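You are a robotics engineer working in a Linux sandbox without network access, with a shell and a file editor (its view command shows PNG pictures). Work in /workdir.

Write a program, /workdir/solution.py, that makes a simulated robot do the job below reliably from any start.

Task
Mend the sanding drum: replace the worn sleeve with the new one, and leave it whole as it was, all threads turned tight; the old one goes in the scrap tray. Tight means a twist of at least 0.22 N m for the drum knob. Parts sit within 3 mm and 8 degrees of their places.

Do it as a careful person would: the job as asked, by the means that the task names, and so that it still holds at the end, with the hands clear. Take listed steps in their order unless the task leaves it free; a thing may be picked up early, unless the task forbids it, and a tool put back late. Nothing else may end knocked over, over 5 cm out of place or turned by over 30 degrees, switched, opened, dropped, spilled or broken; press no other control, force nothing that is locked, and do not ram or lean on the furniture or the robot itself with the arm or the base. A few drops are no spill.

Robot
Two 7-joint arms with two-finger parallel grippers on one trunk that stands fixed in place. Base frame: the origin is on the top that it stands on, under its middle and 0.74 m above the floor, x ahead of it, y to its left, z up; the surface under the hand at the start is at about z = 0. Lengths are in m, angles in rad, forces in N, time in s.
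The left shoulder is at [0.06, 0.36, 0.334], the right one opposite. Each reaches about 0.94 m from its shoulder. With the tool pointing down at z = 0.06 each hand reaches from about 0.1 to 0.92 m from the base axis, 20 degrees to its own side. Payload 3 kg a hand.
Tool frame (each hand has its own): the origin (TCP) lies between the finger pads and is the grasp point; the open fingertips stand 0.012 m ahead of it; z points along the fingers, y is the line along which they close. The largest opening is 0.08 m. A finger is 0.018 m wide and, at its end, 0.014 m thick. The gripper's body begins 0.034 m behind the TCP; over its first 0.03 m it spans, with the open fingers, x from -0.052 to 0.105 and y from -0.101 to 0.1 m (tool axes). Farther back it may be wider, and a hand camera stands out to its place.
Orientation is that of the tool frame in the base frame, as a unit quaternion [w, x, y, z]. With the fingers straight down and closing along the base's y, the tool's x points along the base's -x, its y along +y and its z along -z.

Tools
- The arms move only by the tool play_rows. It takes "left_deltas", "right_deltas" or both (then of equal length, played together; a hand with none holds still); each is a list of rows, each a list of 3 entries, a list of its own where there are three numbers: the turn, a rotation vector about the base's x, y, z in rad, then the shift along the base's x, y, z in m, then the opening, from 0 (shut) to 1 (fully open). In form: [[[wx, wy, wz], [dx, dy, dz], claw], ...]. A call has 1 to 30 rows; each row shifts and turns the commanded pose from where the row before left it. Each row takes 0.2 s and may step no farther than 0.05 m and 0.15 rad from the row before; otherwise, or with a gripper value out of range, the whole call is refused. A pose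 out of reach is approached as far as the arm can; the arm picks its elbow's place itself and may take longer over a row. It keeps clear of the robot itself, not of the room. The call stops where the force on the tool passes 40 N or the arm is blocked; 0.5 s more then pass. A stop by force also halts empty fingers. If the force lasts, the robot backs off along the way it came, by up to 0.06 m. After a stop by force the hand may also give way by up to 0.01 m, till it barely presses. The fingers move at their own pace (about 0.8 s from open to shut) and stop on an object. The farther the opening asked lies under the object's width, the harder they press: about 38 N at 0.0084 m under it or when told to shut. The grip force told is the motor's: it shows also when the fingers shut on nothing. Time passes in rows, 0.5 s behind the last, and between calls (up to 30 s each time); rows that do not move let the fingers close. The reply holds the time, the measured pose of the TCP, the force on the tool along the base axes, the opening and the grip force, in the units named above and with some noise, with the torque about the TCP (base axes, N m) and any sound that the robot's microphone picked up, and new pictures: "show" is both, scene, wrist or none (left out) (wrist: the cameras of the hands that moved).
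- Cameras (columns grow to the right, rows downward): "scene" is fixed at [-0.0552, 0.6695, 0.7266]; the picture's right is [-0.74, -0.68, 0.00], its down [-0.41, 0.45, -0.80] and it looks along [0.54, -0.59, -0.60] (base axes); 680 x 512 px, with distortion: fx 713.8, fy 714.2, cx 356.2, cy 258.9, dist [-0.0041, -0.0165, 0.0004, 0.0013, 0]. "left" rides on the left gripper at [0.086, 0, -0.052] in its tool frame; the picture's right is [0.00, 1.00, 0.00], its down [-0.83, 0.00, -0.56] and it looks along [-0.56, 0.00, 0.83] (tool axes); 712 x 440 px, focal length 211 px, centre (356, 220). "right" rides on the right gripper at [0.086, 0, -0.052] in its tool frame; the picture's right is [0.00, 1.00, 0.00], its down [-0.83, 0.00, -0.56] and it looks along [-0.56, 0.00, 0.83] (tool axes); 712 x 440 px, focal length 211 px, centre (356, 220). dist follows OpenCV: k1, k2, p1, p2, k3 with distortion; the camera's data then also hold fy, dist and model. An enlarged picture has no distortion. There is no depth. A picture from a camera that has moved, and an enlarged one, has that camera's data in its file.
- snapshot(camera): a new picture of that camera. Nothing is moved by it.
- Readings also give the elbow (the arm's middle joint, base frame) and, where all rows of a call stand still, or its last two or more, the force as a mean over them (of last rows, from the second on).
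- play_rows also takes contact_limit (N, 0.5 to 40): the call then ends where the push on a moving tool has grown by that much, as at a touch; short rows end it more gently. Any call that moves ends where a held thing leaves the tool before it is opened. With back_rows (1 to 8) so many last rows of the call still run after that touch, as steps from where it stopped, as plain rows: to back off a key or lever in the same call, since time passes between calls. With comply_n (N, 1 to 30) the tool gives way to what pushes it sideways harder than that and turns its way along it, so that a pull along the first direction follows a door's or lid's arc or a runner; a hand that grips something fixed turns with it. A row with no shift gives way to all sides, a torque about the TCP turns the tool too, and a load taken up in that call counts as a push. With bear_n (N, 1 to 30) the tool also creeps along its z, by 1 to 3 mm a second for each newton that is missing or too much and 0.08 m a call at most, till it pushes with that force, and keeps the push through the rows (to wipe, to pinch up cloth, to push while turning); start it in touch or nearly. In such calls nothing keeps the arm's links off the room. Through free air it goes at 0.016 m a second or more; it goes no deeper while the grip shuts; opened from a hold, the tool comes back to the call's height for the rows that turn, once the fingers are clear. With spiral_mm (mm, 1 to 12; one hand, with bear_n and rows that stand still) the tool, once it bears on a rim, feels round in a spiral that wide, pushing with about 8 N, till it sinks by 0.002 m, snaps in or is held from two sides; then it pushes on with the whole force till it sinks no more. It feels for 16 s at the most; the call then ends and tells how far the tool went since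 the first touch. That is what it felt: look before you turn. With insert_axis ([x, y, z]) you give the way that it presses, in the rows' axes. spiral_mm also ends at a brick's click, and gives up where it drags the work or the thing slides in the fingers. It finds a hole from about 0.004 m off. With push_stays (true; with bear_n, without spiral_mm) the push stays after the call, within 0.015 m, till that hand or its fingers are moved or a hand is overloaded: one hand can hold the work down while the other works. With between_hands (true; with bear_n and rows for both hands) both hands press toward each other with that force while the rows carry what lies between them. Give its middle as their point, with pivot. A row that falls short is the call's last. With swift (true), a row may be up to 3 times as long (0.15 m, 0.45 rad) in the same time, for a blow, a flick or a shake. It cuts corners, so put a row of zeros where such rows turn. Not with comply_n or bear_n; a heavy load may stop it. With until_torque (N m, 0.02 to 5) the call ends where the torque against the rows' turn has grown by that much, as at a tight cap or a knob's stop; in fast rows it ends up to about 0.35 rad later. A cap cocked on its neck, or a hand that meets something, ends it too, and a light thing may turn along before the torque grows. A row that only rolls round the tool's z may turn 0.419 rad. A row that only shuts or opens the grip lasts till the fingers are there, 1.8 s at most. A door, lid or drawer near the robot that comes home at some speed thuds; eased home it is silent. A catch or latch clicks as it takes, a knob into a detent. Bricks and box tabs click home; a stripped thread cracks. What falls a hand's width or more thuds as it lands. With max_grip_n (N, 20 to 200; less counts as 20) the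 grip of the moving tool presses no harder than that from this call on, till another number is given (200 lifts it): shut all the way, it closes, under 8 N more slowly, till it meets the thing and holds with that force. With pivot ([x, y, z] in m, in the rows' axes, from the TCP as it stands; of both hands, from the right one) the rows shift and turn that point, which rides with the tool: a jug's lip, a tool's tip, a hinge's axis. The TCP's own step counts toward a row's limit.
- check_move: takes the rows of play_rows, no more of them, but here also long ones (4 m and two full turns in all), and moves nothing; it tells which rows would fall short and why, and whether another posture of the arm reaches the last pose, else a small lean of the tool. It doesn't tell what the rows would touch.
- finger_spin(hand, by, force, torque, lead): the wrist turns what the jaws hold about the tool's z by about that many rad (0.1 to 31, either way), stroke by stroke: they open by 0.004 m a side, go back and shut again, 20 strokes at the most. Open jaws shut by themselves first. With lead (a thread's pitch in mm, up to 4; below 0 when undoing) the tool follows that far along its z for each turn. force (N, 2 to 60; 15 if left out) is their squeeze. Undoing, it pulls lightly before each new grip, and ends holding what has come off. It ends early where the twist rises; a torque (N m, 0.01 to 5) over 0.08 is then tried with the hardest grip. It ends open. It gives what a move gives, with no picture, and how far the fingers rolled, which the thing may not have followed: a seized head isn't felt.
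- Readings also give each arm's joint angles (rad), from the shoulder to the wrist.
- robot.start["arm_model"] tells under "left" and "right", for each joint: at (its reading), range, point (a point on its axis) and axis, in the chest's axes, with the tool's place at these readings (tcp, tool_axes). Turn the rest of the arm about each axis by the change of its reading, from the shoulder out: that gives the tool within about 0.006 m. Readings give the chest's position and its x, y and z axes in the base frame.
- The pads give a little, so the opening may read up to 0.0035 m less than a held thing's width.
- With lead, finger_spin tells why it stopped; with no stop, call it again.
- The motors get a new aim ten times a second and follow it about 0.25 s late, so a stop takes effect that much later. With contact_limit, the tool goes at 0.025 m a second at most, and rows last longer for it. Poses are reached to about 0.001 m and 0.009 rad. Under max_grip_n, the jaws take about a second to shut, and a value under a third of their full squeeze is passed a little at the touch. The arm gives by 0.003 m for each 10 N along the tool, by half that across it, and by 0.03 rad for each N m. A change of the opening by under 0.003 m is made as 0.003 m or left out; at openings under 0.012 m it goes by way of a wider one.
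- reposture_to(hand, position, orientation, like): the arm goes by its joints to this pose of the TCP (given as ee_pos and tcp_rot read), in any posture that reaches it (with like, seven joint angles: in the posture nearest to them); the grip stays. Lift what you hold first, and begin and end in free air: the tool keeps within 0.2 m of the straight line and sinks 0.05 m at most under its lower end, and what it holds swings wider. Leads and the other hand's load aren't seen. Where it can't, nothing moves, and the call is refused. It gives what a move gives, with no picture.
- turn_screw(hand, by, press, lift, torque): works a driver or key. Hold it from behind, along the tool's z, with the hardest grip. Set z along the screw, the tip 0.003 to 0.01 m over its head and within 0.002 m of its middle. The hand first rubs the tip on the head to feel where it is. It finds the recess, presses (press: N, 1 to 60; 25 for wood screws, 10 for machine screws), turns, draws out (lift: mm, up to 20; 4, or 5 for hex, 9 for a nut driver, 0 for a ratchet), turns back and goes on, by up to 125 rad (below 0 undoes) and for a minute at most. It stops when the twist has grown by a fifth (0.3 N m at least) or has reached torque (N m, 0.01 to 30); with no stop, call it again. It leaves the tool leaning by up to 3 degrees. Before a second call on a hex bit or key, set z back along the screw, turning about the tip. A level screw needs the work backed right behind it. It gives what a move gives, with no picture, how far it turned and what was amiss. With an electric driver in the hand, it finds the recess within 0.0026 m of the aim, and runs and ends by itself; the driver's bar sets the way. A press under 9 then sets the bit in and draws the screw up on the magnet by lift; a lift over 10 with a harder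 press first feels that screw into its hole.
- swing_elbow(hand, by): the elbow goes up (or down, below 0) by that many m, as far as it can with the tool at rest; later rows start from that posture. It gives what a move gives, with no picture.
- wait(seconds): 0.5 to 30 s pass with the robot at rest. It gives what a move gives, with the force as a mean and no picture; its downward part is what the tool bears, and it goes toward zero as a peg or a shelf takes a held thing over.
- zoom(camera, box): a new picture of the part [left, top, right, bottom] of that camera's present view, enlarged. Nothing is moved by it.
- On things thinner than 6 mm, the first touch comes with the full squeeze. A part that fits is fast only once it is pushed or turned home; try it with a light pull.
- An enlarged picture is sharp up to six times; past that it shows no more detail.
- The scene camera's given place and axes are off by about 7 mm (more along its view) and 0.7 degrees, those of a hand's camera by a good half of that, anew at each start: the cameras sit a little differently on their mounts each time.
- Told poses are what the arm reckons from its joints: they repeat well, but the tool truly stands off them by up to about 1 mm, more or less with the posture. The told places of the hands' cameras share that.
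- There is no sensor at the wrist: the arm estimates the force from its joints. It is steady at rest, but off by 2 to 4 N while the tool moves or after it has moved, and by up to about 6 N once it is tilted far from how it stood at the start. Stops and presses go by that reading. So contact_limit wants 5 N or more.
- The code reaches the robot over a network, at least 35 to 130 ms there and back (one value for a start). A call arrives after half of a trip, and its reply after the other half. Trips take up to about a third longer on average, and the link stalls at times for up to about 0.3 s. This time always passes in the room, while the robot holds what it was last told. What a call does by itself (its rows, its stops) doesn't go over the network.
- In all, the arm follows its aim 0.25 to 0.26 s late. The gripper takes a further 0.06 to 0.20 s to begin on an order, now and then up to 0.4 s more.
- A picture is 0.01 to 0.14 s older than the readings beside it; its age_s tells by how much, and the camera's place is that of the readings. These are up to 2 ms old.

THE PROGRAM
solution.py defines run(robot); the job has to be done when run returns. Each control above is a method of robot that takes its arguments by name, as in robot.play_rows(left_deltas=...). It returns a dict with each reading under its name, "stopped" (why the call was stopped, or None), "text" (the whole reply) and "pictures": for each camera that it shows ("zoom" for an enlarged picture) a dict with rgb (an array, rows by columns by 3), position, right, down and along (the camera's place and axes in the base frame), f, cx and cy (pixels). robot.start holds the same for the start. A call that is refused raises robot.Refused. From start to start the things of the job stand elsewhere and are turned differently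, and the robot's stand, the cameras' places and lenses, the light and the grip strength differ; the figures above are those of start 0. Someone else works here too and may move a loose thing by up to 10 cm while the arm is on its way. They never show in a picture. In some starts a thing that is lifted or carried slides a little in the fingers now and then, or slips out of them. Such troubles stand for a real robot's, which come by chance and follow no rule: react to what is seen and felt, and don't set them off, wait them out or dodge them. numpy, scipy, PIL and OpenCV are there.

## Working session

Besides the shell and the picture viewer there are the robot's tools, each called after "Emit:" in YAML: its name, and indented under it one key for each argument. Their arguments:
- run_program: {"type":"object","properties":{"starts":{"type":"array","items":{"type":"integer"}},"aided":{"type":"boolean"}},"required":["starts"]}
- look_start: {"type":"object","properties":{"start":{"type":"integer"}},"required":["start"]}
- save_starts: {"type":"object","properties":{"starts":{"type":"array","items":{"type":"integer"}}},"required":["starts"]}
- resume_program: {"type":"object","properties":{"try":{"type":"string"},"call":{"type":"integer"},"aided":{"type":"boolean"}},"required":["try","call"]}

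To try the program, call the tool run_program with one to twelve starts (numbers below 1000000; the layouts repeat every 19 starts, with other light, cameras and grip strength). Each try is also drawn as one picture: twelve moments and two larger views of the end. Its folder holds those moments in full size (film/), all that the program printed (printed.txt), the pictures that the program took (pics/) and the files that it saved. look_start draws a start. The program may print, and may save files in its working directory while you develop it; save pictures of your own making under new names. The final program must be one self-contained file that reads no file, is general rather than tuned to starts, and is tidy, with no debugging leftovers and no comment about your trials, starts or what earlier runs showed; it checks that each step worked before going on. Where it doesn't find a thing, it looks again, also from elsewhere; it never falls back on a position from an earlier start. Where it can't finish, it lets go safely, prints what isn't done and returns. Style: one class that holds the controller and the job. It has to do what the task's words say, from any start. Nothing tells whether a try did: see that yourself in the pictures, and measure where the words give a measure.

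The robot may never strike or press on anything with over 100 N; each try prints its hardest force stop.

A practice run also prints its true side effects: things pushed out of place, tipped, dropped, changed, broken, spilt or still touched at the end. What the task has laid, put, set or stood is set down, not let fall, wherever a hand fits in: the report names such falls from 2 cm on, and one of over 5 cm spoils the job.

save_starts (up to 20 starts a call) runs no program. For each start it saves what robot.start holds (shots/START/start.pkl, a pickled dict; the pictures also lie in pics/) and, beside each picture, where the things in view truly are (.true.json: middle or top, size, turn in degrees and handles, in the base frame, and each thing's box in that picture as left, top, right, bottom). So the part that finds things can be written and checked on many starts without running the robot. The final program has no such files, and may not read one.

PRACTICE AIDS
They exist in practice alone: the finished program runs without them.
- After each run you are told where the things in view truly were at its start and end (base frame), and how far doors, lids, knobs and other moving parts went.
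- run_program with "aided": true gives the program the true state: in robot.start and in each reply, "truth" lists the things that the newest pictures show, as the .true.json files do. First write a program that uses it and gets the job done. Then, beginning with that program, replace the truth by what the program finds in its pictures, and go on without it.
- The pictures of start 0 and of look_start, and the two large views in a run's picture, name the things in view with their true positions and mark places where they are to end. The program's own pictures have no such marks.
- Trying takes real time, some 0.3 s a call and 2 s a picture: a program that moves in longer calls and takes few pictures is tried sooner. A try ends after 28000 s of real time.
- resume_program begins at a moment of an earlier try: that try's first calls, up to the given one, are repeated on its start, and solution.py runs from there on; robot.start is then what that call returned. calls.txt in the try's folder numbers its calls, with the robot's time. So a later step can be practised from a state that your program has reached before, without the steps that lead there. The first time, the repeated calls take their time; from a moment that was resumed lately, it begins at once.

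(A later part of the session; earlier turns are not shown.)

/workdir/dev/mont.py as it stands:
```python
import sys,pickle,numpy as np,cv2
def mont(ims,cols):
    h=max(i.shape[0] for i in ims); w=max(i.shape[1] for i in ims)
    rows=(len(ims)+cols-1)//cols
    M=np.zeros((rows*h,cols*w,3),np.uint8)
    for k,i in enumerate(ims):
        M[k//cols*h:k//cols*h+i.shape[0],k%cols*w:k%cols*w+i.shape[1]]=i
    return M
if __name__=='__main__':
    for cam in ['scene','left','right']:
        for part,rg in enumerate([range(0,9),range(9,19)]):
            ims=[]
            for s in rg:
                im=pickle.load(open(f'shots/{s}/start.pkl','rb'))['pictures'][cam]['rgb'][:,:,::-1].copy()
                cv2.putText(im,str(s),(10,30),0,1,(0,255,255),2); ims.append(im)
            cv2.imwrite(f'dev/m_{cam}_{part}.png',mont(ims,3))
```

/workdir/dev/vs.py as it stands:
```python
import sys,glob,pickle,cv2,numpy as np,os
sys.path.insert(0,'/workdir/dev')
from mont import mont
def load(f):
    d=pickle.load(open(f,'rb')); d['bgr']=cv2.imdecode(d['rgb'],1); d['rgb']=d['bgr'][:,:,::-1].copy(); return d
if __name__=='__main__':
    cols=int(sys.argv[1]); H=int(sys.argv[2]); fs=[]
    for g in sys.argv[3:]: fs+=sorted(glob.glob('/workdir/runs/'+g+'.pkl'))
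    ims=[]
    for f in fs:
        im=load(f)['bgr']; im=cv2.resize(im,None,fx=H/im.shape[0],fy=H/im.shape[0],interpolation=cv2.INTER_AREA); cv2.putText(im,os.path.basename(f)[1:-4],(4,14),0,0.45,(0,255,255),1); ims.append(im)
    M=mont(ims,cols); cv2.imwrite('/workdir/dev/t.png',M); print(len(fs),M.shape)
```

Emit:
run_program:
  starts: [0,5,7,8,9,10]
  aided: true

```text
start 0: the program ran to its end; ended at 361 s after 176 calls; force stops 0; side effects: none; picture: runs/015_start0/film.png
truly, at the start (base frame, m): sanding drum middle [0.337, 0.106, 0.075], turned -105.0 degrees; new sleeve middle [0.43, 0.374, 0.047], turned -113.0 degrees; clamp disc middle [0.337, 0.106, 0.132], turned -105.0 degrees; drum knob middle [0.337, 0.106, 0.154], turned -105.0 degrees; worn sleeve middle [0.337, 0.106, 0.09], turned -105.0 degrees; scrap tray top [0.329, -0.14, 0.004], turned 90.0 degrees; spares board middle [0.343, 0.373, 0.012], turned -116.0 degrees; leaflet middle [0.571, -0.002, 0.133], turned -98.0 degrees; scrap tray middle [0.329, -0.14, 0.018], turned -90.0 degrees
truly, at the end (base frame, m): sanding drum middle [0.345, 0.104, 0.075], turned -104.0 degrees; new sleeve middle [0.43, 0.374, 0.047], turned -113.0 degrees; clamp disc middle [0.201, 0.091, 0.004], turned -89.0 degrees; drum knob middle [0.221, -0.007, 0.017], turned 82.0 degrees; worn sleeve middle [0.349, -0.12, 0.042], turned -123.0 degrees; scrap tray top [0.329, -0.14, 0.004], turned 90.0 degrees; spares board middle [0.343, 0.373, 0.012], turned -116.0 degrees; leaflet middle [0.571, -0.002, 0.133], turned -98.0 degrees; scrap tray middle [0.329, -0.14, 0.018], turned -90.0 degrees
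 0.042]}
  277.7 lifted clamp disc rel [ 0.8 -0.5  7.5] tilt 0 w 0.043 at [0.345, 0.103, 0.182]
  281.9 over clamp disc rel [ 1.5 -0.3  8.1] tilt 0 w 0.043 at [0.2, 0.089, 0.016]
  288.0 down clamp disc rel [ 0.3 -0.6  8.2] tilt 0 w 0.043 at [0.201, 0.091, 0.004]
  left {'name': 'clamp disc', 'centre': [0.201, 0.091, 0.004], 'size': [0.044, 0.044, 0.008], 'yaw': -89.0, 'tilt': 0, 'foot_top_z': [0.0, 0.008]}
  309.8 lifted worn sleeve rel [-0.2 -0.  32. ] tilt 0 w 0.0425 at [0.345, 0.104, 0.203]
  315.3 over worn sleeve rel [ 0.8 -1.  32.3] tilt 0 w 0.0425 at [0.349, -0.121, 0.054]
  320.8 down worn sleeve rel [ 0.3  0.2 31.7] tilt 0 w 0.0425 at [0.349, -0.12, 0.042]
  left {'name': 'worn sleeve', 'centre': [0.349, -0.12, 0.042], 'size': [0.043, 0.043, 0.076], 'yaw': -123.0, 'tilt': 0, 'foot_top_z': [0.004, 0.08]}
REFUSED right [0.44429689 0.45880329 0.26      ] 1.4037779452464076 None it found no way there; nothing moved
334.4 play_rows ['right hand out of reach, approached as far as the arm can: row 3 (row 3: the arm is stretched; short by 0.02 m and 0.052 rad)']
335.6 play_rows ['right hand out of reach, approached as far as the arm can: row 2 (row 2: the arm is stretched; short by 0.025 m and 0.07 rad)']
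337.4 play_rows ['right hand out of reach, approached as far as the arm can: row 5 (row 5: the arm is stretched; short by 0.01 m and 0.017 rad)']
338.2 play_rows ['right hand out of reach, approached as far as the arm can: row 1 (row 1: the arm is stretched; short by 0.009 m and 0.017 rad)']
339.0 play_rows ['right hand out of reach, approached as far as the arm can: row 1 (row 1: the arm is stretched; short by 0.018 m and 0.035 rad)']
340.0 play_rows ['right hand out of reach, approached as far as the arm can: row 1 (row 1: the arm is stretched; short by 0.013 m and 0.017 rad)']
340.9 play_rows ['right hand out of reach, approached as far as the arm can: row 1 (row 1: the arm is stretched; short by 0.011 m and 0.017 rad)']
346.5 play_rows ['right hand out of reach, approached as far as the arm can: row 6 (row 6: the arm is stretched; short by 0.014 m and 0.0 rad)']
  346.5 lifted new sleeve rel [-13.7 -13.9 147.3] tilt 0 w 0.0 at [0.43, 0.374, 0.047]
350.1 play_rows ['right hand out of reach, approached as far as the arm can: row 1 (row 1: the arm is stretched; short by 0.01 m and 0.0 rad)']
{'name': 'new sleeve', 'centre': [0.43, 0.374, 0.047], 'size': [0.043, 0.043, 0.076], 'yaw': -113.0, 'tilt': 0, 'foot_top_z': [0.009, 0.085]}
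FAIL new sleeve lost

start 5: the program ran to its end; ended at 410 s after 237 calls; force stops 0; side effects: none; picture: runs/015_start5/film.png
truly, at the start (base frame, m): sanding drum middle [0.388, 0.079, 0.075], turned -102.0 degrees; new sleeve middle [0.387, 0.348, 0.047], turned 150.0 degrees; clamp disc middle [0.388, 0.079, 0.132], turned -102.0 degrees; drum knob middle [0.388, 0.079, 0.154], turned -102.0 degrees; worn sleeve middle [0.388, 0.079, 0.09], turned -102.0 degrees; scrap tray top [0.324, -0.197, 0.004], turned 69.0 degrees; spares board middle [0.314, 0.315, 0.012], turned -76.0 degrees; scrap tray middle [0.324, -0.197, 0.018], turned -111.0 degrees; leaflet middle [0.6, 0.061, 0.133], turned -89.0 degrees
truly, at the end (base frame, m): sanding drum middle [0.395, 0.051, 0.075], turned -101.0 degrees; new sleeve middle [0.395, 0.051, 0.09], turned 147.0 degrees; clamp disc middle [0.395, 0.052, 0.132], turned -96.0 degrees; drum knob middle [0.24, -0.005, 0.017], turned 80.0 degrees; worn sleeve middle [0.344, -0.177, 0.042], turned -121.0 degrees; scrap tray top [0.324, -0.197, 0.004], turned 69.0 degrees; scrap tray middle [0.324, -0.197, 0.018], turned -111.0 degrees; leaflet middle [0.6, 0.061, 0.133], turned -89.0 degrees; spares board middle [0.314, 0.315, 0.012], turned -76.0 degrees
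24 -0.01] [0.22 0.09] (np.float64(0.06304623659588794), np.float64(0.23999999999999996), np.float64(-0.010000000000000064))
  243.7 lifted drum knob rel [ 4.  -0.   3.4] tilt 36 w 0.0361 at [0.387, 0.074, 0.206]
  248.6 over drum knob rel [4.2 0.6 3.3] tilt 36 w 0.0361 at [0.239, -0.014, 0.039]
  254.1 down drum knob rel [ 3.7 -0.1  3.8] tilt 36 w 0.0361 at [0.241, -0.009, 0.023]
  left {'name': 'drum knob', 'centre': [0.24, -0.005, 0.017], 'size': [0.039, 0.037, 0.037], 'yaw': 80.0, 'tilt': 66, 'foot_top_z': [-0.009, 0.042]}
  273.3 lifted clamp disc rel [ 0.4 -0.1  9.5] tilt 0 w 0.0426 at [0.389, 0.078, 0.18]
  277.1 over clamp disc rel [0.1 0.1 9.1] tilt 0 w 0.0425 at [0.22, 0.09, 0.016]
  281.9 down clamp disc rel [0.4 0.3 9.6] tilt 0 w 0.0425 at [0.22, 0.09, 0.004]
  left {'name': 'clamp disc', 'centre': [0.22, 0.09, 0.004], 'size': [0.044, 0.044, 0.008], 'yaw': -84.0, 'tilt': 0, 'foot_top_z': [0.0, 0.008]}
  302.6 lifted worn sleeve rel [-0.2  0.2 31.2] tilt 0 w 0.0421 at [0.388, 0.078, 0.204]
  308.5 over worn sleeve rel [ 0.2  0.1 31.9] tilt 1 w 0.0421 at [0.344, -0.177, 0.053]
  313.3 down worn sleeve rel [-0.3  0.2 31.8] tilt 0 w 0.0421 at [0.344, -0.177, 0.042]
  left {'name': 'worn sleeve', 'centre': [0.344, -0.177, 0.042], 'size': [0.043, 0.043, 0.076], 'yaw': -121.0, 'tilt': 0, 'foot_top_z': [0.004, 0.08]}
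REFUSED right [0.39838747 0.43324274 0.26      ] 1.4379938779914943 None it found no way there; nothing moved
326.8 play_rows ['right hand out of reach, approached as far as the arm can: row 4 (row 4: the arm is stretched; short by 0.019 m and 0.052 rad)']
  338.5 lifted new sleeve rel [ 0.1  0.3 31.2] tilt 0 w 0.0419 at [0.386, 0.348, 0.204]
  345.2 over new sleeve rel [-0.   0.7 32. ] tilt 0 w 0.0419 at [0.388, 0.078, 0.195]
  357.0 down new sleeve rel [ 0.2  0.3 31.5] tilt 0 w 0.0425 at [0.389, 0.078, 0.09]
  left {'name': 'new sleeve', 'centre': [0.389, 0.078, 0.09], 'size': [0.043, 0.043, 0.076], 'yaw': 138.0, 'tilt': 0, 'foot_top_z': [0.052, 0.128]}
374.6 clamp disc moved (at) [0.22  0.09  0.004] [0.294 0.11  0.004]
  392.6 lifted clamp disc rel [-0.1 -0.   7.9] tilt 1 w 0.0419 at [0.295, 0.108, 0.192]
  397.6 over clamp disc rel [0.5 0.7 8. ] tilt 1 w 0.0419 at [0.394, 0.051, 0.163]
  403.8 down clamp disc rel [-0.4 -0.1  8.5] tilt 0 w 0.0419 at [0.395, 0.052, 0.132]
  left {'name': 'clamp disc', 'centre': [0.395, 0.052, 0.132], 'size': [0.044, 0.044, 0.008], 'yaw': -96.0, 'tilt': 0, 'foot_top_z': [0.128, 0.136]}
FAIL drum knob lies

start 7: the program ran to its end; ended at 654 s after 272 calls; force stops 0; side effects: none; picture: runs/015_start7/film.png
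truly, at the start (base frame, m): sanding drum middle [0.274, 0.002, 0.075], turned -114.0 degrees; new sleeve middle [0.314, 0.285, 0.047], turned -149.0 degrees; clamp disc middle [0.274, 0.002, 0.132], turned -114.0 degrees; drum knob middle [0.274, 0.002, 0.154], turned -114.0 degrees; worn sleeve middle [0.274, 0.002, 0.09], turned -114.0 degrees; scrap tray top [0.266, -0.315, 0.004], turned 85.0 degrees; leaflet middle [0.535, -0.031, 0.133], turned -90.0 degrees; spares board middle [0.253, 0.264, 0.012], turned -92.0 degrees; scrap tray middle [0.266, -0.315, 0.018], turned -95.0 degrees
truly, at the end (base frame, m): sanding drum middle [0.274, 0.001, 0.075], turned -114.0 degrees; new sleeve middle [0.274, 0.002, 0.09], turned -159.0 degrees; clamp disc middle [0.273, 0.002, 0.132], turned -116.0 degrees; drum knob middle [0.274, 0.001, 0.154], turned 67.0 degrees; worn sleeve middle [0.285, -0.296, 0.042], turned -126.0 degrees; scrap tray top [0.266, -0.315, 0.004], turned 85.0 degrees; leaflet middle [0.535, -0.031, 0.133], turned -90.0 degrees; spares board middle [0.253, 0.264, 0.012], turned -92.0 degrees; scrap tray middle [0.266, -0.315, 0.018], turned -95.0 degrees
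016]
  295.1 down clamp disc rel [0.1 0.4 8.5] tilt 0 w 0.0425 at [0.34, -0.13, 0.004]
  left {'name': 'clamp disc', 'centre': [0.34, -0.13, 0.004], 'size': [0.044, 0.044, 0.008], 'yaw': -135.0, 'tilt': 0, 'foot_top_z': [0.0, 0.008]}
  326.9 lifted worn sleeve rel [-0.7 -0.1 32.9] tilt 1 w 0.0422 at [0.274, 0.001, 0.202]
REFUSED left [ 0.286 -0.295  0.235] -1.538 [ 1.23837727e+00  5.32972941e-01  0.00000000e+00  1.56587330e+00
  4.95801804e-06  1.04264321e+00 -2.99570478e-01] it found no way there; nothing moved
330.0 play_rows ['left hand out of reach, approached as far as the arm can: row 4 (row 4: the arm would meet the other arm; short by 0.007 m and 0.0 rad)', 'head pan, tilt: [-0.119, 1.136]']
  332.4 over worn sleeve rel [-0.2 -0.7 32.5] tilt 0 w 0.0422 at [0.285, -0.295, 0.054]
  337.7 down worn sleeve rel [-1.2 -1.3 32.9] tilt 0 w 0.0422 at [0.285, -0.296, 0.042]
  left {'name': 'worn sleeve', 'centre': [0.285, -0.296, 0.042], 'size': [0.043, 0.043, 0.076], 'yaw': -126.0, 'tilt': 0, 'foot_top_z': [0.004, 0.08]}
341.8 play_rows ['left hand out of reach, approached as far as the arm can: row 3 (row 3: the arm would meet the other arm; short by 0.028 m and 0.0 rad)', 'head pan, tilt: [-0.119, 1.136]']
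  380.9 lifted new sleeve rel [-0.1 -0.3 32.6] tilt 0 w 0.0411 at [0.314, 0.285, 0.202]
  388.4 over new sleeve rel [ 0.1 -0.1 32.3] tilt 0 w 0.0411 at [0.274, 0.002, 0.196]
  400.5 down new sleeve rel [ 0.1 -0.1 32.2] tilt 0 w 0.0418 at [0.274, 0.002, 0.09]
  left {'name': 'new sleeve', 'centre': [0.274, 0.002, 0.09], 'size': [0.043, 0.043, 0.076], 'yaw': -158.0, 'tilt': 0, 'foot_top_z': [0.052, 0.128]}
  421.4 lifted clamp disc rel [ 0.5 -0.8  9.7] tilt 0 w 0.0422 at [0.34, -0.131, 0.19]
  427.6 over clamp disc rel [ 0.3 -0.5  9.5] tilt 0 w 0.0422 at [0.274, 0.001, 0.162]
  433.9 down clamp disc rel [ 0.9 -0.4  9.1] tilt 0 w 0.0422 at [0.274, 0.002, 0.132]
  left {'name': 'clamp disc', 'centre': [0.274, 0.002, 0.132], 'size': [0.044, 0.044, 0.008], 'yaw': -116.0, 'tilt': 0, 'foot_top_z': [0.128, 0.136]}
  458.4 lifted drum knob rel [-0.6 -0.5 11.8] tilt 0 w 0.0364 at [0.342, 0.131, 0.208]
  463.6 over drum knob rel [-0.8 -0.3 11.6] tilt 0 w 0.0364 at [0.275, 0.003, 0.177]
  468.5 down drum knob rel [-1.  -0.  11.9] tilt 1 w 0.0364 at [0.274, 0.003, 0.167]
the twist at the wrist rose to the torque asked for
  left {'name': 'drum knob', 'centre': [0.274, 0.001, 0.154], 'size': [0.039, 0.037, 0.037], 'yaw': 67.0, 'tilt': 0, 'foot_top_z': [0.136, 0.173]}

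start 8: the program ran to its end; ended at 619 s after 248 calls; force stops 0; side effects: none; picture: runs/015_start8/film.png
truly, at the start (base frame, m): sanding drum middle [0.336, -0.021, 0.075], turned -111.0 degrees; new sleeve middle [0.399, 0.265, 0.047], turned -118.0 degrees; clamp disc middle [0.336, -0.021, 0.132], turned -111.0 degrees; drum knob middle [0.336, -0.021, 0.154], turned -111.0 degrees; worn sleeve middle [0.336, -0.021, 0.09], turned -111.0 degrees; scrap tray top [0.34, -0.226, 0.004], turned 106.0 degrees; scrap tray middle [0.34, -0.226, 0.018], turned -74.0 degrees; leaflet middle [0.651, 0.067, 0.133], turned -92.0 degrees; spares board middle [0.413, 0.269, 0.012], turned -107.0 degrees
truly, at the end (base frame, m): sanding drum middle [0.335, -0.022, 0.075], turned -111.0 degrees; new sleeve middle [0.335, -0.022, 0.09], turned -127.0 degrees; clamp disc middle [0.335, -0.022, 0.132], turned -111.0 degrees; drum knob middle [0.335, -0.022, 0.154], turned 178.0 degrees; worn sleeve middle [0.36, -0.205, 0.042], turned -134.0 degrees; scrap tray top [0.34, -0.226, 0.004], turned 106.0 degrees; scrap tray middle [0.34, -0.226, 0.018], turned -74.0 degrees; leaflet middle [0.651, 0.067, 0.133], turned -92.0 degrees; spares board middle [0.413, 0.269, 0.012], turned -107.0 degrees
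999))
  265.1 lifted drum knob rel [-0.1 -0.4 11.7] tilt 1 w 0.0361 at [0.336, -0.021, 0.198]
  269.6 over drum knob rel [ 0.   0.3 11.6] tilt 1 w 0.0361 at [0.44, 0.11, 0.031]
  274.9 down drum knob rel [-0.   0.5 11.1] tilt 1 w 0.0361 at [0.44, 0.11, 0.019]
  left {'name': 'drum knob', 'centre': [0.44, 0.11, 0.019], 'size': [0.039, 0.037, 0.037], 'yaw': -112.0, 'tilt': 0, 'foot_top_z': [0.0, 0.037]}
  293.7 lifted clamp disc rel [-0.3 -0.2  8.5] tilt 0 w 0.0429 at [0.336, -0.022, 0.181]
  297.7 over clamp disc rel [ 1.  -0.1  8.6] tilt 0 w 0.0429 at [0.28, 0.129, 0.016]
  299.9 down clamp disc rel [0.6 0.5 8.3] tilt 0 w 0.0429 at [0.28, 0.13, 0.004]
  left {'name': 'clamp disc', 'centre': [0.28, 0.129, 0.004], 'size': [0.044, 0.044, 0.008], 'yaw': -96.0, 'tilt': 0, 'foot_top_z': [0.0, 0.008]}
  319.9 lifted worn sleeve rel [-1.   0.  33.1] tilt 0 w 0.0424 at [0.336, -0.021, 0.202]
  324.7 over worn sleeve rel [-0.2 -0.1 32.7] tilt 0 w 0.0424 at [0.36, -0.206, 0.054]
  330.2 down worn sleeve rel [-0.6  0.2 32.5] tilt 0 w 0.0424 at [0.36, -0.205, 0.042]
  left {'name': 'worn sleeve', 'centre': [0.36, -0.205, 0.042], 'size': [0.043, 0.043, 0.076], 'yaw': -134.0, 'tilt': 0, 'foot_top_z': [0.004, 0.08]}
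  358.6 lifted new sleeve rel [ 1.1 -0.3 32.6] tilt 0 w 0.0416 at [0.399, 0.264, 0.202]
  365.7 over new sleeve rel [ 1.2  0.3 32.1] tilt 0 w 0.0416 at [0.335, -0.023, 0.197]
  378.1 down new sleeve rel [ 1.   0.  32.1] tilt 0 w 0.0421 at [0.336, -0.022, 0.09]
  left {'name': 'new sleeve', 'centre': [0.336, -0.022, 0.09], 'size': [0.043, 0.043, 0.076], 'yaw': -127.0, 'tilt': 0, 'foot_top_z': [0.052, 0.128]}
  399.5 lifted clamp disc rel [ 0.  -0.4  8.9] tilt 0 w 0.0429 at [0.28, 0.129, 0.19]
  404.9 over clamp disc rel [-0.3  0.1  8.9] tilt 0 w 0.0429 at [0.336, -0.022, 0.162]
  411.5 down clamp disc rel [-0.1  0.5  9.2] tilt 0 w 0.0429 at [0.336, -0.021, 0.132]
  left {'name': 'clamp disc', 'centre': [0.336, -0.022, 0.132], 'size': [0.044, 0.044, 0.008], 'yaw': -111.0, 'tilt': 0, 'foot_top_z': [0.128, 0.136]}
  436.9 lifted drum knob rel [-0.8  0.1 11.9] tilt 0 w 0.0361 at [0.44, 0.11, 0.209]
  442.2 over drum knob rel [-0.9 -0.  11.1] tilt 0 w 0.0361 at [0.336, -0.021, 0.177]
  447.5 down drum knob rel [-1.3 -0.1 11.4] tilt 0 w 0.0361 at [0.336, -0.021, 0.162]
the twist at the wrist rose to the torque asked for
  left {'name': 'drum knob', 'centre': [0.335, -0.022, 0.154], 'size': [0.039, 0.037, 0.037], 'yaw': 178.0, 'tilt': 0, 'foot_top_z': [0.136, 0.173]}

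start 9: the program ran to its end; ended at 262 s after 76 calls; force stops 0; side effects: none; picture: runs/015_start9/film.png
truly, at the start (base frame, m): sanding drum middle [0.245, 0.001, 0.075], turned -104.0 degrees; new sleeve middle [0.393, 0.222, 0.047], turned -7.0 degrees; clamp disc middle [0.245, 0.001, 0.132], turned -104.0 degrees; drum knob middle [0.245, 0.001, 0.154], turned -104.0 degrees; worn sleeve middle [0.245, 0.001, 0.09], turned -104.0 degrees; scrap tray top [0.326, -0.218, 0.004], turned 77.0 degrees; leaflet middle [0.572, -0.003, 0.133], turned -85.0 degrees; scrap tray middle [0.326, -0.218, 0.018], turned -103.0 degrees; spares board middle [0.338, 0.231, 0.012], turned -88.0 degrees
truly, at the end (base frame, m): sanding drum middle [0.245, 0.001, 0.075], turned -104.0 degrees; new sleeve middle [0.393, 0.222, 0.047], turned -7.0 degrees; clamp disc middle [0.245, 0.001, 0.132], turned -104.0 degrees; drum knob middle [0.245, 0.001, 0.162], turned -99.0 degrees; worn sleeve middle [0.245, 0.001, 0.09], turned -104.0 degrees; scrap tray top [0.326, -0.218, 0.004], turned 77.0 degrees; spares board middle [0.338, 0.231, 0.012], turned -88.0 degrees; leaflet middle [0.572, -0.003, 0.133], turned -85.0 degrees
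it has come off its thread and is still held
  245.7 off drum knob rel [-0.2 -0.4 10.4] tilt 1 w 0.0363 at [0.245, 0.001, 0.194]
park [ 0.38 -0.07] [0.38 0.07] (np.float64(0.04200000000000004), np.float64(0.3799999999999999), np.float64(-0.07000000000000003))
252.2 play_rows ['stopped in row 1 (right hand): the held thing left the tool; the commanded pose is now the measured one']
  252.2 lifted drum knob rel [-0.   0.6 47.7] tilt 0 w 0.0 at [0.245, 0.001, 0.162]
{'name': 'drum knob', 'centre': [0.245, 0.001, 0.162], 'size': [0.039, 0.037, 0.037], 'yaw': -99.0, 'tilt': 0, 'foot_top_z': [0.143, 0.18]}
FAIL drum knob lost

start 10: the program ran to its end; ended at 646 s after 273 calls; force stops 0; side effects: none; picture: runs/015_start10/film.png
truly, at the start (base frame, m): sanding drum middle [0.319, 0.012, 0.075], turned -85.0 degrees; new sleeve middle [0.345, 0.246, 0.047], turned 28.0 degrees; clamp disc middle [0.319, 0.012, 0.132], turned -85.0 degrees; drum knob middle [0.319, 0.012, 0.154], turned -85.0 degrees; worn sleeve middle [0.319, 0.012, 0.09], turned -85.0 degrees; scrap tray top [0.305, -0.278, 0.004], turned 76.0 degrees; spares board middle [0.312, 0.232, 0.012], turned -103.0 degrees; leaflet middle [0.574, 0.097, 0.133], turned -84.0 degrees; scrap tray middle [0.305, -0.278, 0.018], turned -104.0 degrees
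truly, at the end (base frame, m): sanding drum middle [0.319, 0.011, 0.075], turned -85.0 degrees; new sleeve middle [0.318, 0.011, 0.09], turned 18.0 degrees; clamp disc middle [0.318, 0.012, 0.132], turned -85.0 degrees; drum knob middle [0.319, 0.011, 0.154], turned -178.0 degrees; worn sleeve middle [0.325, -0.257, 0.042], turned -97.0 degrees; scrap tray top [0.305, -0.278, 0.004], turned 76.0 degrees; leaflet middle [0.574, 0.097, 0.133], turned -84.0 degrees; spares board middle [0.312, 0.232, 0.012], turned -103.0 degrees; scrap tray middle [0.305, -0.278, 0.018], turned -104.0 degrees
 np.float64(-0.13))
  259.6 lifted drum knob rel [ 0.5  0.2 10.5] tilt 2 w 0.0364 at [0.319, 0.011, 0.199]
  264.4 over drum knob rel [ 0.9  0.2 10.4] tilt 2 w 0.0364 at [0.379, -0.13, 0.031]
  270.4 down drum knob rel [-0.  -0.1 10.4] tilt 1 w 0.0364 at [0.38, -0.13, 0.019]
  left {'name': 'drum knob', 'centre': [0.38, -0.131, 0.019], 'size': [0.039, 0.037, 0.037], 'yaw': -127.0, 'tilt': 0, 'foot_top_z': [0.0, 0.037]}
  290.4 lifted clamp disc rel [0.6 0.6 7.9] tilt 0 w 0.0428 at [0.319, 0.011, 0.182]
  294.6 over clamp disc rel [-0.1  0.3  7.1] tilt 1 w 0.0428 at [0.199, 0.09, 0.016]
  299.9 down clamp disc rel [-0.3  0.4  8.1] tilt 1 w 0.0428 at [0.2, 0.091, 0.004]
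  left {'name': 'clamp disc', 'centre': [0.2, 0.091, 0.004], 'size': [0.044, 0.044, 0.008], 'yaw': -67.0, 'tilt': 0, 'foot_top_z': [0.0, 0.008]}
  332.6 lifted worn sleeve rel [ 1.2  0.  31.8] tilt 0 w 0.0421 at [0.319, 0.013, 0.203]
  338.2 over worn sleeve rel [ 0.9  0.5 31.7] tilt 0 w 0.0421 at [0.325, -0.257, 0.054]
  343.5 down worn sleeve rel [ 1.   0.1 31.4] tilt 0 w 0.0421 at [0.325, -0.257, 0.042]
  left {'name': 'worn sleeve', 'centre': [0.325, -0.257, 0.042], 'size': [0.043, 0.043, 0.076], 'yaw': -97.0, 'tilt': 0, 'foot_top_z': [0.004, 0.08]}
  384.9 lifted new sleeve rel [-1.   0.5 32.5] tilt 0 w 0.041 at [0.345, 0.247, 0.202]
  390.4 over new sleeve rel [-0.6  1.  32.2] tilt 0 w 0.041 at [0.318, 0.013, 0.196]
  402.5 down new sleeve rel [-0.4  0.  32.7] tilt 0 w 0.0418 at [0.319, 0.012, 0.09]
  left {'name': 'new sleeve', 'centre': [0.319, 0.012, 0.09], 'size': [0.043, 0.043, 0.076], 'yaw': 18.0, 'tilt': 0, 'foot_top_z': [0.052, 0.128]}
  427.0 lifted clamp disc rel [0.3 0.2 9.3] tilt 0 w 0.0425 at [0.2, 0.09, 0.191]
  432.5 over clamp disc rel [0.3 0.1 8.6] tilt 0 w 0.0425 at [0.319, 0.012, 0.163]
  439.3 down clamp disc rel [-0.3  0.3  9. ] tilt 0 w 0.0425 at [0.319, 0.013, 0.132]
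  left {'name': 'clamp disc', 'centre': [0.319, 0.013, 0.132], 'size': [0.044, 0.044, 0.008], 'yaw': -85.0, 'tilt': 0, 'foot_top_z': [0.128, 0.136]}
  463.7 lifted drum knob rel [-0.   0.5 10.8] tilt 0 w 0.0364 at [0.379, -0.131, 0.209]
  471.7 over drum knob rel [ 0.3 -0.5 11.8] tilt 0 w 0.0364 at [0.319, 0.012, 0.176]
  477.0 down drum knob rel [-0.   0.6 10.8] tilt 0 w 0.0364 at [0.319, 0.012, 0.162]
the twist at the wrist rose to the torque asked for
  left {'name': 'drum knob', 'centre': [0.319, 0.011, 0.154], 'size': [0.039, 0.037, 0.037], 'yaw': -178.0, 'tilt': 0, 'foot_top_z': [0.136, 0.173]}
```

```bash
cd /workdir; for s in 0 5; do head -8 runs/015_start$s/printed.txt | cut -c1-170; grep -A8 "come off" runs/015_start$s/log.txt | cut -c1-230; done; grep -B4 -A3 "left the tool" runs/015_start9/log.txt | cut -c1-200; grep -B9 -A3 "^374" runs/015_start5/log.txt | cut -c1-100
```

```text
it has come off its thread and is still held
  239.3 off drum knob rel [ 0.9 -0.  11.9] tilt 0 w 0.0364 at [0.336, 0.106, 0.192]
park [ 0.22 -0.01] [0.2  0.09] (np.float64(0.050227155455452394), np.float64(0.21999999999999997), np.float64(-0.010000000000000064))
  246.4 lifted drum knob rel [3.7 0.4 2.1] tilt 38 w 0.0362 at [0.335, 0.102, 0.208]
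  250.9 over drum knob rel [ 3.8 -0.1  2.6] tilt 38 w 0.0362 at [0.22, -0.014, 0.038]
  257.1 down drum knob rel [4.1 0.3 2.8] tilt 38 w 0.0362 at [0.22, -0.01, 0.022]
  left {'name': 'drum knob', 'centre': [0.221, -0.007, 0.017], 'size': [0.039, 0.037, 0.037], 'yaw': 82.0, 'tilt': 66, 'foot_top_z': [-0.009, 0.042]}
  277.7 lifted clamp disc rel [ 0.8 -0.5  7.5] tilt 0 w 0.043 at [0.345, 0.103, 0.182]
237.6 finger_spin right [0.3362, 0.1058, 0.1789] w0.0365 F[-0.8, -0.4, -1.8] q[-0.054, 0.45, 1.112, 2.211, -0.595, 0.815, -3.545] ['fingers rolled: -9.425', 'strokes: 4', 'stopped: it has come off its thread and is still held']
239.3 play_rows right [0.3361, 0.1053, 0.2039] w0.0364 F[1.0, 0.7, -1.3] q[-0.188, 0.496, 1.272, 2.196, -0.644, 0.902, -3.51] []
244.8 reposture_to right [0.3359, 0.106, 0.2037] w0.0362 F[-0.7, 0.3, -2.9] q[0.934, 0.155, 0.103, 2.232, -0.026, 0.756, -0.284] []
245.6 play_rows right [0.3361, 0.1058, 0.2038] w0.0362 F[-0.7, 0.2, -2.8] q[0.934, 0.154, 0.103, 2.232, -0.026, 0.756, -0.284] []
246.4 play_rows right [0.3362, 0.1055, 0.2101] w0.0362 F[0.0, 0.4, -1.5] q[0.932, 0.143, 0.105, 2.229, -0.024, 0.77, -0.286] []
248.2 reposture_to right [0.2198, -0.0097, 0.2099] w0.0362 F[-1.0, 2.0, 0.5] q[1.1, -0.29, 0.045, 2.742, 0.023, 0.688, -0.319] []
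249.1 play_rows right [0.2197, -0.0101, 0.2101] w0.0362 F[-0.7, 2.7, 0.3] q[1.1, -0.291, 0.045, 2.744, 0.023, 0.688, -0.318] []
250.9 play_rows right [0.2204, -0.0102, 0.0406] w0.0362 F[0.9, -0.2, -1.0] q[1.087, 0.269, 0.038, 2.738, -0.061, 0.133, -0.258] []
251.9 play_rows right [0.2205, -0.0066, 0.0405] w0.0362 F[0.3, -1.0, -0.2] q[1.089, 0.272, 0.038, 2.728, -0.061, 0.14, -0.255] []
it has come off its thread and is still held
  237.0 off drum knob rel [-0.  -0.5 10.7] tilt 0 w 0.0361 at [0.388, 0.078, 0.192]
park [ 0.24 -0.01] [0.22 0.09] (np.float64(0.06304623659588794), np.float64(0.23999999999999996), np.float64(-0.010000000000000064))
  243.7 lifted drum knob rel [ 4.  -0.   3.4] tilt 36 w 0.0361 at [0.387, 0.074, 0.206]
  248.6 over drum knob rel [4.2 0.6 3.3] tilt 36 w 0.0361 at [0.239, -0.014, 0.039]
  254.1 down drum knob rel [ 3.7 -0.1  3.8] tilt 36 w 0.0361 at [0.241, -0.009, 0.023]
  left {'name': 'drum knob', 'centre': [0.24, -0.005, 0.017], 'size': [0.039, 0.037, 0.037], 'yaw': 80.0, 'tilt': 66, 'foot_top_z': [-0.009, 0.042]}
  273.3 lifted clamp disc rel [ 0.4 -0.1  9.5] tilt 0 w 0.0426 at [0.389, 0.078, 0.18]
235.5 finger_spin right [0.388, 0.0779, 0.1783] w0.0364 F[0.2, 0.9, -0.6] q[-0.171, 0.482, 1.119, 2.197, -0.604, 0.81, -3.533] ['fingers rolled: -6.283', 'strokes: 3', 'stopped: it has come off its thread and is still held']
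237.0 play_rows right [0.3885, 0.078, 0.2027] w0.0361 F[-0.3, 0.9, -0.8] q[-0.288, 0.522, 1.262, 2.18, -0.648, 0.894, -3.503] []
242.2 reposture_to right [0.3879, 0.0777, 0.2035] w0.0361 F[0.4, 0.2, -0.6] q[0.869, 0.169, 0.061, 2.211, -0.021, 0.763, -0.288] []
242.9 play_rows right [0.3879, 0.0777, 0.2034] w0.0361 F[0.4, 0.2, -0.7] q[0.869, 0.169, 0.061, 2.211, -0.021, 0.761, -0.288] []
243.7 play_rows right [0.3883, 0.0778, 0.2094] w0.0361 F[0.2, -0.5, -0.3] q[0.867, 0.159, 0.061, 2.208, -0.019, 0.775, -0.29] []
244.9 reposture_to right [0.3138, 0.0339, 0.2104] w0.0361 F[-0.1, 0.9, -0.3] q[0.892, -0.049, 0.108, 2.475, 0.007, 0.717, -0.318] []
246.1 reposture_to right [0.2394, -0.0098, 0.21] w0.0361 F[0.1, 0.9, -1.1] q[1.068, -0.264, 0.03, 2.716, 0.016, 0.688, -0.307] []
246.8 play_rows right [0.2398, -0.0097, 0.2098] w0.0361 F[0.1, 0.9, -1.1] q[1.066, -0.264, 0.031, 2.716, 0.014, 0.688, -0.307] []
248.6 play_rows right [0.2403, -0.01, 0.0423] w0.0361 F[-0.9, 0.6, 0.2] q[1.052, 0.274, 0.031, 2.714, -0.049, 0.154, -0.264] []
244.1 finger_spin right [0.2454, 0.0011, 0.1792] w0.0363 F[0.1, 1.1, -2.6] q[0.897, -0.147, 0.208, 2.691, 0.038, 0.604, -3.218] ['fingers rolled: -9.425', 'strokes: 4', 'stopped: it has come off its t
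245.7 play_rows right [0.2454, 0.0011, 0.2044] w0.0363 F[-0.2, 1.0, -4.6] q[0.904, -0.213, 0.202, 2.676, 0.054, 0.684, -3.231] []
250.4 reposture_to right [0.2456, 0.0007, 0.2045] w0.0363 F[-1.0, 2.2, -1.6] q[1.018, -0.213, 0.08, 2.679, 0.026, 0.677, -0.326] []
251.1 play_rows right [0.2457, 0.0007, 0.2046] w0.0363 F[-1.2, 2.2, -1.7] q[1.019, -0.213, 0.08, 2.679, 0.026, 0.677, -0.326] []
252.2 play_rows right [0.2456, 0.001, 0.2097] w0.0 F[-1.4, 2.1, -1.8] q[1.018, -0.225, 0.082, 2.676, 0.028, 0.693, -0.318] ['stopped in row 1 (right hand): the held thing left the tool; the commanded 
254.8 wait right [0.2456, 0.0009, 0.2096] w0.0 F[-1.3, 2.1, -1.7] q[1.018, -0.225, 0.082, 2.676, 0.028, 0.693, -0.318] []
255.7 play_rows right [0.2454, 0.0003, 0.2501] w0.0 F[0.9, 1.5, -2.7] q[1.014, -0.314, 0.082, 2.637, 0.035, 0.819, -0.325] []
258.3 reposture_to right [0.27, -0.0003, 0.2699] w0.0 F[-1.1, 0.2, -1.1] q[0.991, -0.314, 0.051, 2.581, 0.021, 0.873, 1.026] []
363.3 play_rows right [0.2498, -0.0002, 0.2699] w0.0655 F[0.3, -0.5, -0.4] q[1.049, -0.344, 0.037, 2
364.6 play_rows right [0.2498, -0.0002, 0.2699] w0.0696 F[0.4, -0.5, -0.4] q[1.049, -0.344, 0.037, 2
365.9 reposture_to right [0.2365, 0.0884, 0.2652] w0.0696 F[0.3, -0.8, -0.2] q[1.133, -0.112, 0.063,
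367.2 reposture_to right [0.2239, 0.1766, 0.2593] w0.0696 F[0.1, -0.6, 0.3] q[1.29, 0.12, -0.016, 2.
368.7 play_rows right [0.224, 0.1762, 0.1199] w0.0696 F[-0.6, 0.6, 1.1] q[1.265, 0.365, 0.009, 2.185
370.1 play_rows right [0.2202, 0.0898, 0.0843] w0.0696 F[0.0, 1.0, 0.8] q[1.215, 0.281, 0.012, 2.473
372.4 play_rows right [0.2202, 0.0899, 0.0129] w0.0696 F[0.8, 0.5, 0.5] q[1.241, 0.489, -0.009, 2.42
373.1 play_rows right [0.2201, 0.0901, 0.0138] w0.0696 F[0.7, 0.3, 0.4] q[1.241, 0.485, -0.009, 2.42
373.9 play_rows right [0.2198, 0.0902, 0.0137] w0.0696 F[0.7, 0.0, 0.8] q[1.227, 0.485, 0.002, 2.419
374.6 play_rows right [0.2198, 0.0901, 0.0136] w0.0696 F[0.4, 0.7, 0.6] q[1.241, 0.485, -0.009, 2.42
settle [(np.float64(0.64), np.float64(3.5)), (np.float64(0.33), np.float64(2.8)), (np.float64(0.35),
375.7 play_rows right [0.2197, 0.0902, 0.0137] w0.0696 F[0.4, 0.7, 0.6] q[1.241, 0.485, -0.009, 2.42
378.2 play_rows right [0.2197, 0.09, 0.26] w0.0696 F[0.8, -0.1, -0.6] q[1.203, -0.115, 0.026, 2.405,
```

```bash
cd /workdir && for s in 7 8 10; do grep -B1 "finger_spin" runs/015_start$s/log.txt | grep -v settle | cut -c1-200 | sed 's/ w0.*q\[/ q[/'; done | head -24; python3 dev/vs.py 3 400 '015_start[0578]/v001*' '015_start10/v00[12]*' '015_start[058]/v002*'
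```

```text
58.8 play_rows right [0.2739, 0.0014, 0.1658] q[0.97, -0.075, 0.068, 2.662, 0.003, 0.552, -0.115] ['head pan, tilt: [-0.119, 1.136]']
126.8 finger_spin right [0.2737, 0.0015, 0.1689] q[0.846, -0.089, 0.194, 2.669, 0.049, 0.543, -3.302] ['head pan, tilt: [-0.119, 1.136]', 'fingers rolled: -15.708', 'strokes
189.2 finger_spin right [0.2742, 0.0017, 0.1715] q[0.801, -0.091, 0.239, 2.655, 0.058, 0.576, -3.311] ['head pan, tilt: [-0.119, 1.136]', 'fingers rolled: -12.566', 'strokes:
250.3 finger_spin right [0.2746, 0.0022, 0.1783] q[0.775, -0.106, 0.265, 2.648, 0.07, 0.6, -3.327] ['head pan, tilt: [-0.119, 1.136]', 'fingers rolled: -12.566', 'strokes: 5'
--
468.5 play_rows right [0.2738, 0.0021, 0.1789] q[0.965, -0.105, 0.073, 2.648, 0.016, 0.604, -0.316] ['head pan, tilt: [-0.119, 1.136]', "stopped in row 6 (right hand): the for
533.3 finger_spin right [0.2739, 0.002, 0.1744] q[0.501, -0.117, 0.552, 2.662, 0.103, 0.571, 1.721] ['head pan, tilt: [-0.119, 1.136]', 'fingers rolled: 17.802', 'strokes: 7
597.5 finger_spin right [0.2739, 0.0017, 0.1709] q[0.438, -0.106, 0.618, 2.656, 0.101, 0.572, 1.738] ['head pan, tilt: [-0.119, 1.136]', 'fingers rolled: 15.708', 'strokes: 6
652.0 finger_spin right [0.2737, 0.0013, 0.1679] q[0.71, -0.087, 0.337, 2.663, 0.035, 0.553, -2.379] ['head pan, tilt: [-0.119, 1.136]', 'fingers rolled: 6.789', 'strokes: 5'
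63.1 play_rows right [0.3361, -0.0208, 0.1656] q[0.855, -0.028, 0.031, 2.604, -0.005, 0.565, -0.314] []
130.7 finger_spin right [0.3357, -0.0219, 0.1685] q[0.646, -0.038, 0.241, 2.602, 0.03, 0.583, -3.314] ['fingers rolled: -15.533', 'strokes: 6']
194.2 finger_spin right [0.3356, -0.0215, 0.1706] q[0.571, -0.042, 0.319, 2.597, 0.009, 0.597, -3.122] ['fingers rolled: -12.392', 'strokes: 5']
256.9 finger_spin right [0.3358, -0.021, 0.1779] q[0.572, -0.065, 0.321, 2.601, 0.021, 0.6, -3.307] ['fingers rolled: -12.741', 'strokes: 5', 'stopped: it has come off its t
--
447.5 play_rows right [0.3354, -0.0222, 0.1734] q[0.862, -0.054, 0.026, 2.608, -0.003, 0.586, -0.295] ["stopped in row 7 (right hand): the force on the tool changed by as much
512.9 finger_spin right [0.336, -0.0215, 0.1688] q[0.499, -0.04, 0.389, 2.601, 0.054, 0.581, 1.583] ['fingers rolled: 17.628', 'strokes: 7']
578.4 finger_spin right [0.3354, -0.0213, 0.1665] q[0.428, -0.035, 0.463, 2.602, 0.054, 0.574, 1.585] ['fingers rolled: 15.708', 'strokes: 6']
615.8 finger_spin right [0.335, -0.022, 0.1652] q[0.468, -0.033, 0.421, 2.606, 0.056, 0.567, -0.164] ['fingers rolled: 4.992', 'strokes: 4', 'stopped: the twist at the wrist
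61.9 play_rows right [0.3189, 0.0126, 0.1661] q[0.956, 0.012, 0.005, 2.546, 0.007, 0.585, -0.707] []
130.2 finger_spin right [0.3191, 0.0113, 0.1691] q[0.6, 0.003, 0.361, 2.55, -0.003, 0.59, -3.138] ['fingers rolled: -15.01', 'strokes: 6']
205.8 finger_spin right [0.3194, 0.012, 0.1716] q[0.518, -0.005, 0.442, 2.553, 0.019, 0.585, -3.149] ['fingers rolled: -15.708', 'strokes: 6']
251.6 finger_spin right [0.3192, 0.0116, 0.1773] q[0.506, -0.017, 0.456, 2.543, 0.017, 0.62, -3.143] ['fingers rolled: -9.425', 'strokes: 4', 'stopped: it has come off its 
--
477.0 play_rows right [0.3196, 0.0118, 0.1728] q[0.867, -0.007, 0.093, 2.548, 0.003, 0.6, -0.311] ["stopped in row 7 (right hand): the force on the tool changed by as much a
9 (1200, 1941, 3)
```

View /workdir/dev/t.png

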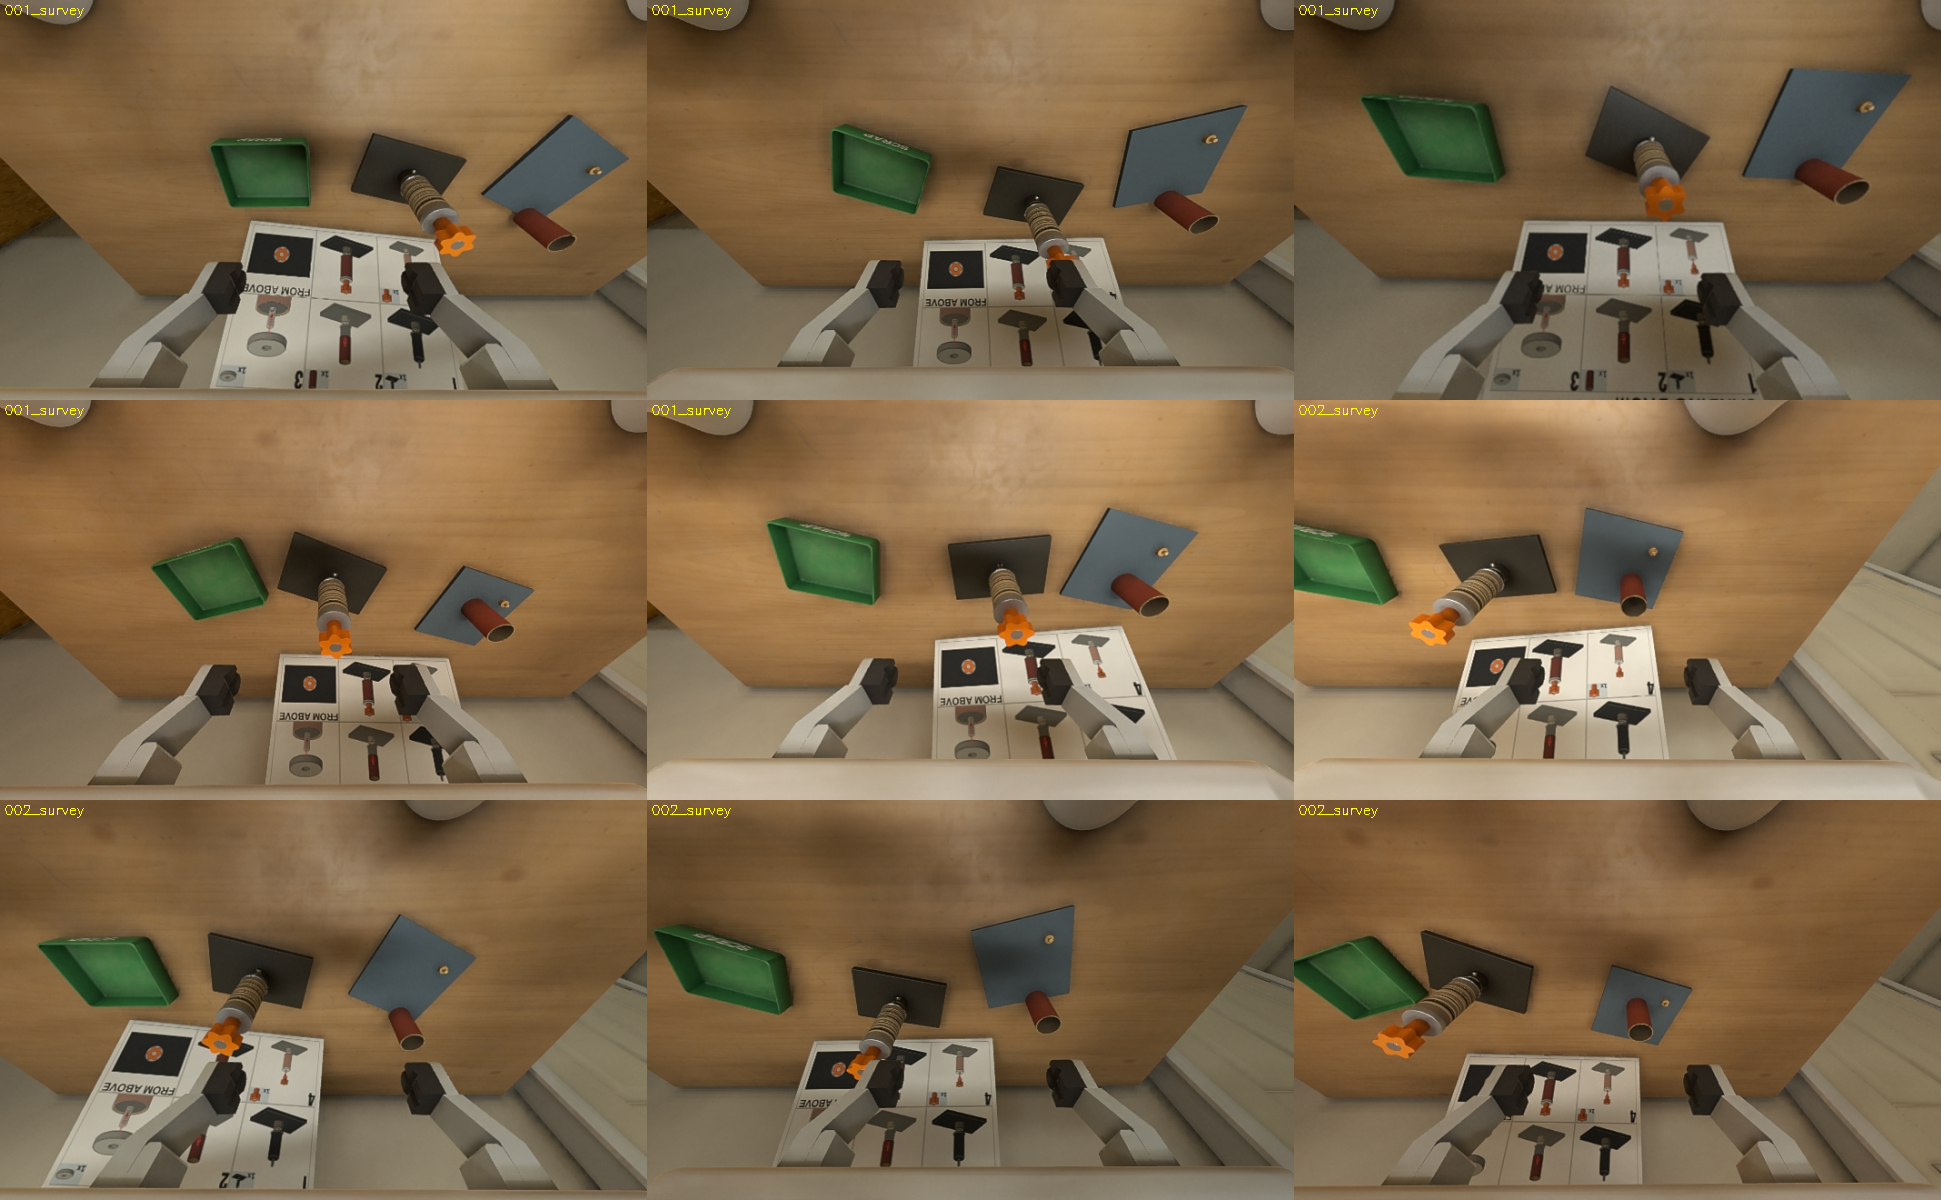

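Emit:
save_starts:
  starts: [1000,1001,1002,1003,1004,1005,1006,1007,1008,1009,1010,1011,1012,1013,1014,1015,1016,1017,1018,1019]

```text
shots/1000: start.pkl, pics/000_scene.true.json, pics/000_right.true.json, pics/000_left.true.json
shots/1001: start.pkl, pics/000_scene.true.json, pics/000_right.true.json, pics/000_left.true.json
shots/1002: start.pkl, pics/000_scene.true.json, pics/000_right.true.json, pics/000_left.true.json
shots/1003: start.pkl, pics/000_scene.true.json, pics/000_right.true.json, pics/000_left.true.json
shots/1004: start.pkl, pics/000_scene.true.json, pics/000_right.true.json, pics/000_left.true.json
shots/1005: start.pkl, pics/000_scene.true.json, pics/000_right.true.json, pics/000_left.true.json
shots/1006: start.pkl, pics/000_scene.true.json, pics/000_right.true.json, pics/000_left.true.json
shots/1007: start.pkl, pics/000_scene.true.json, pics/000_right.true.json, pics/000_left.true.json
shots/1008: start.pkl, pics/000_scene.true.json, pics/000_right.true.json, pics/000_left.true.json
shots/1009: start.pkl, pics/000_scene.true.json, pics/000_right.true.json, pics/000_left.true.json
shots/1010: start.pkl, pics/000_scene.true.json, pics/000_right.true.json, pics/000_left.true.json
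shots/1011: start.pkl, pics/000_scene.true.json, pics/000_right.true.json, pics/000_left.true.json
shots/1012: start.pkl, pics/000_scene.true.json, pics/000_right.true.json, pics/000_left.true.json
shots/1013: start.pkl, pics/000_scene.true.json, pics/000_right.true.json, pics/000_left.true.json
shots/1014: start.pkl, pics/000_scene.true.json, pics/000_right.true.json, pics/000_left.true.json
shots/1015: start.pkl, pics/000_scene.true.json, pics/000_right.true.json, pics/000_left.true.json
shots/1016: start.pkl, pics/000_scene.true.json, pics/000_right.true.json, pics/000_left.true.json
shots/1017: start.pkl, pics/000_scene.true.json, pics/000_right.true.json, pics/000_left.true.json
shots/1018: start.pkl, pics/000_scene.true.json, pics/000_right.true.json, pics/000_left.true.json
shots/1019: start.pkl, pics/000_scene.true.json, pics/000_right.true.json, pics/000_left.true.json
```

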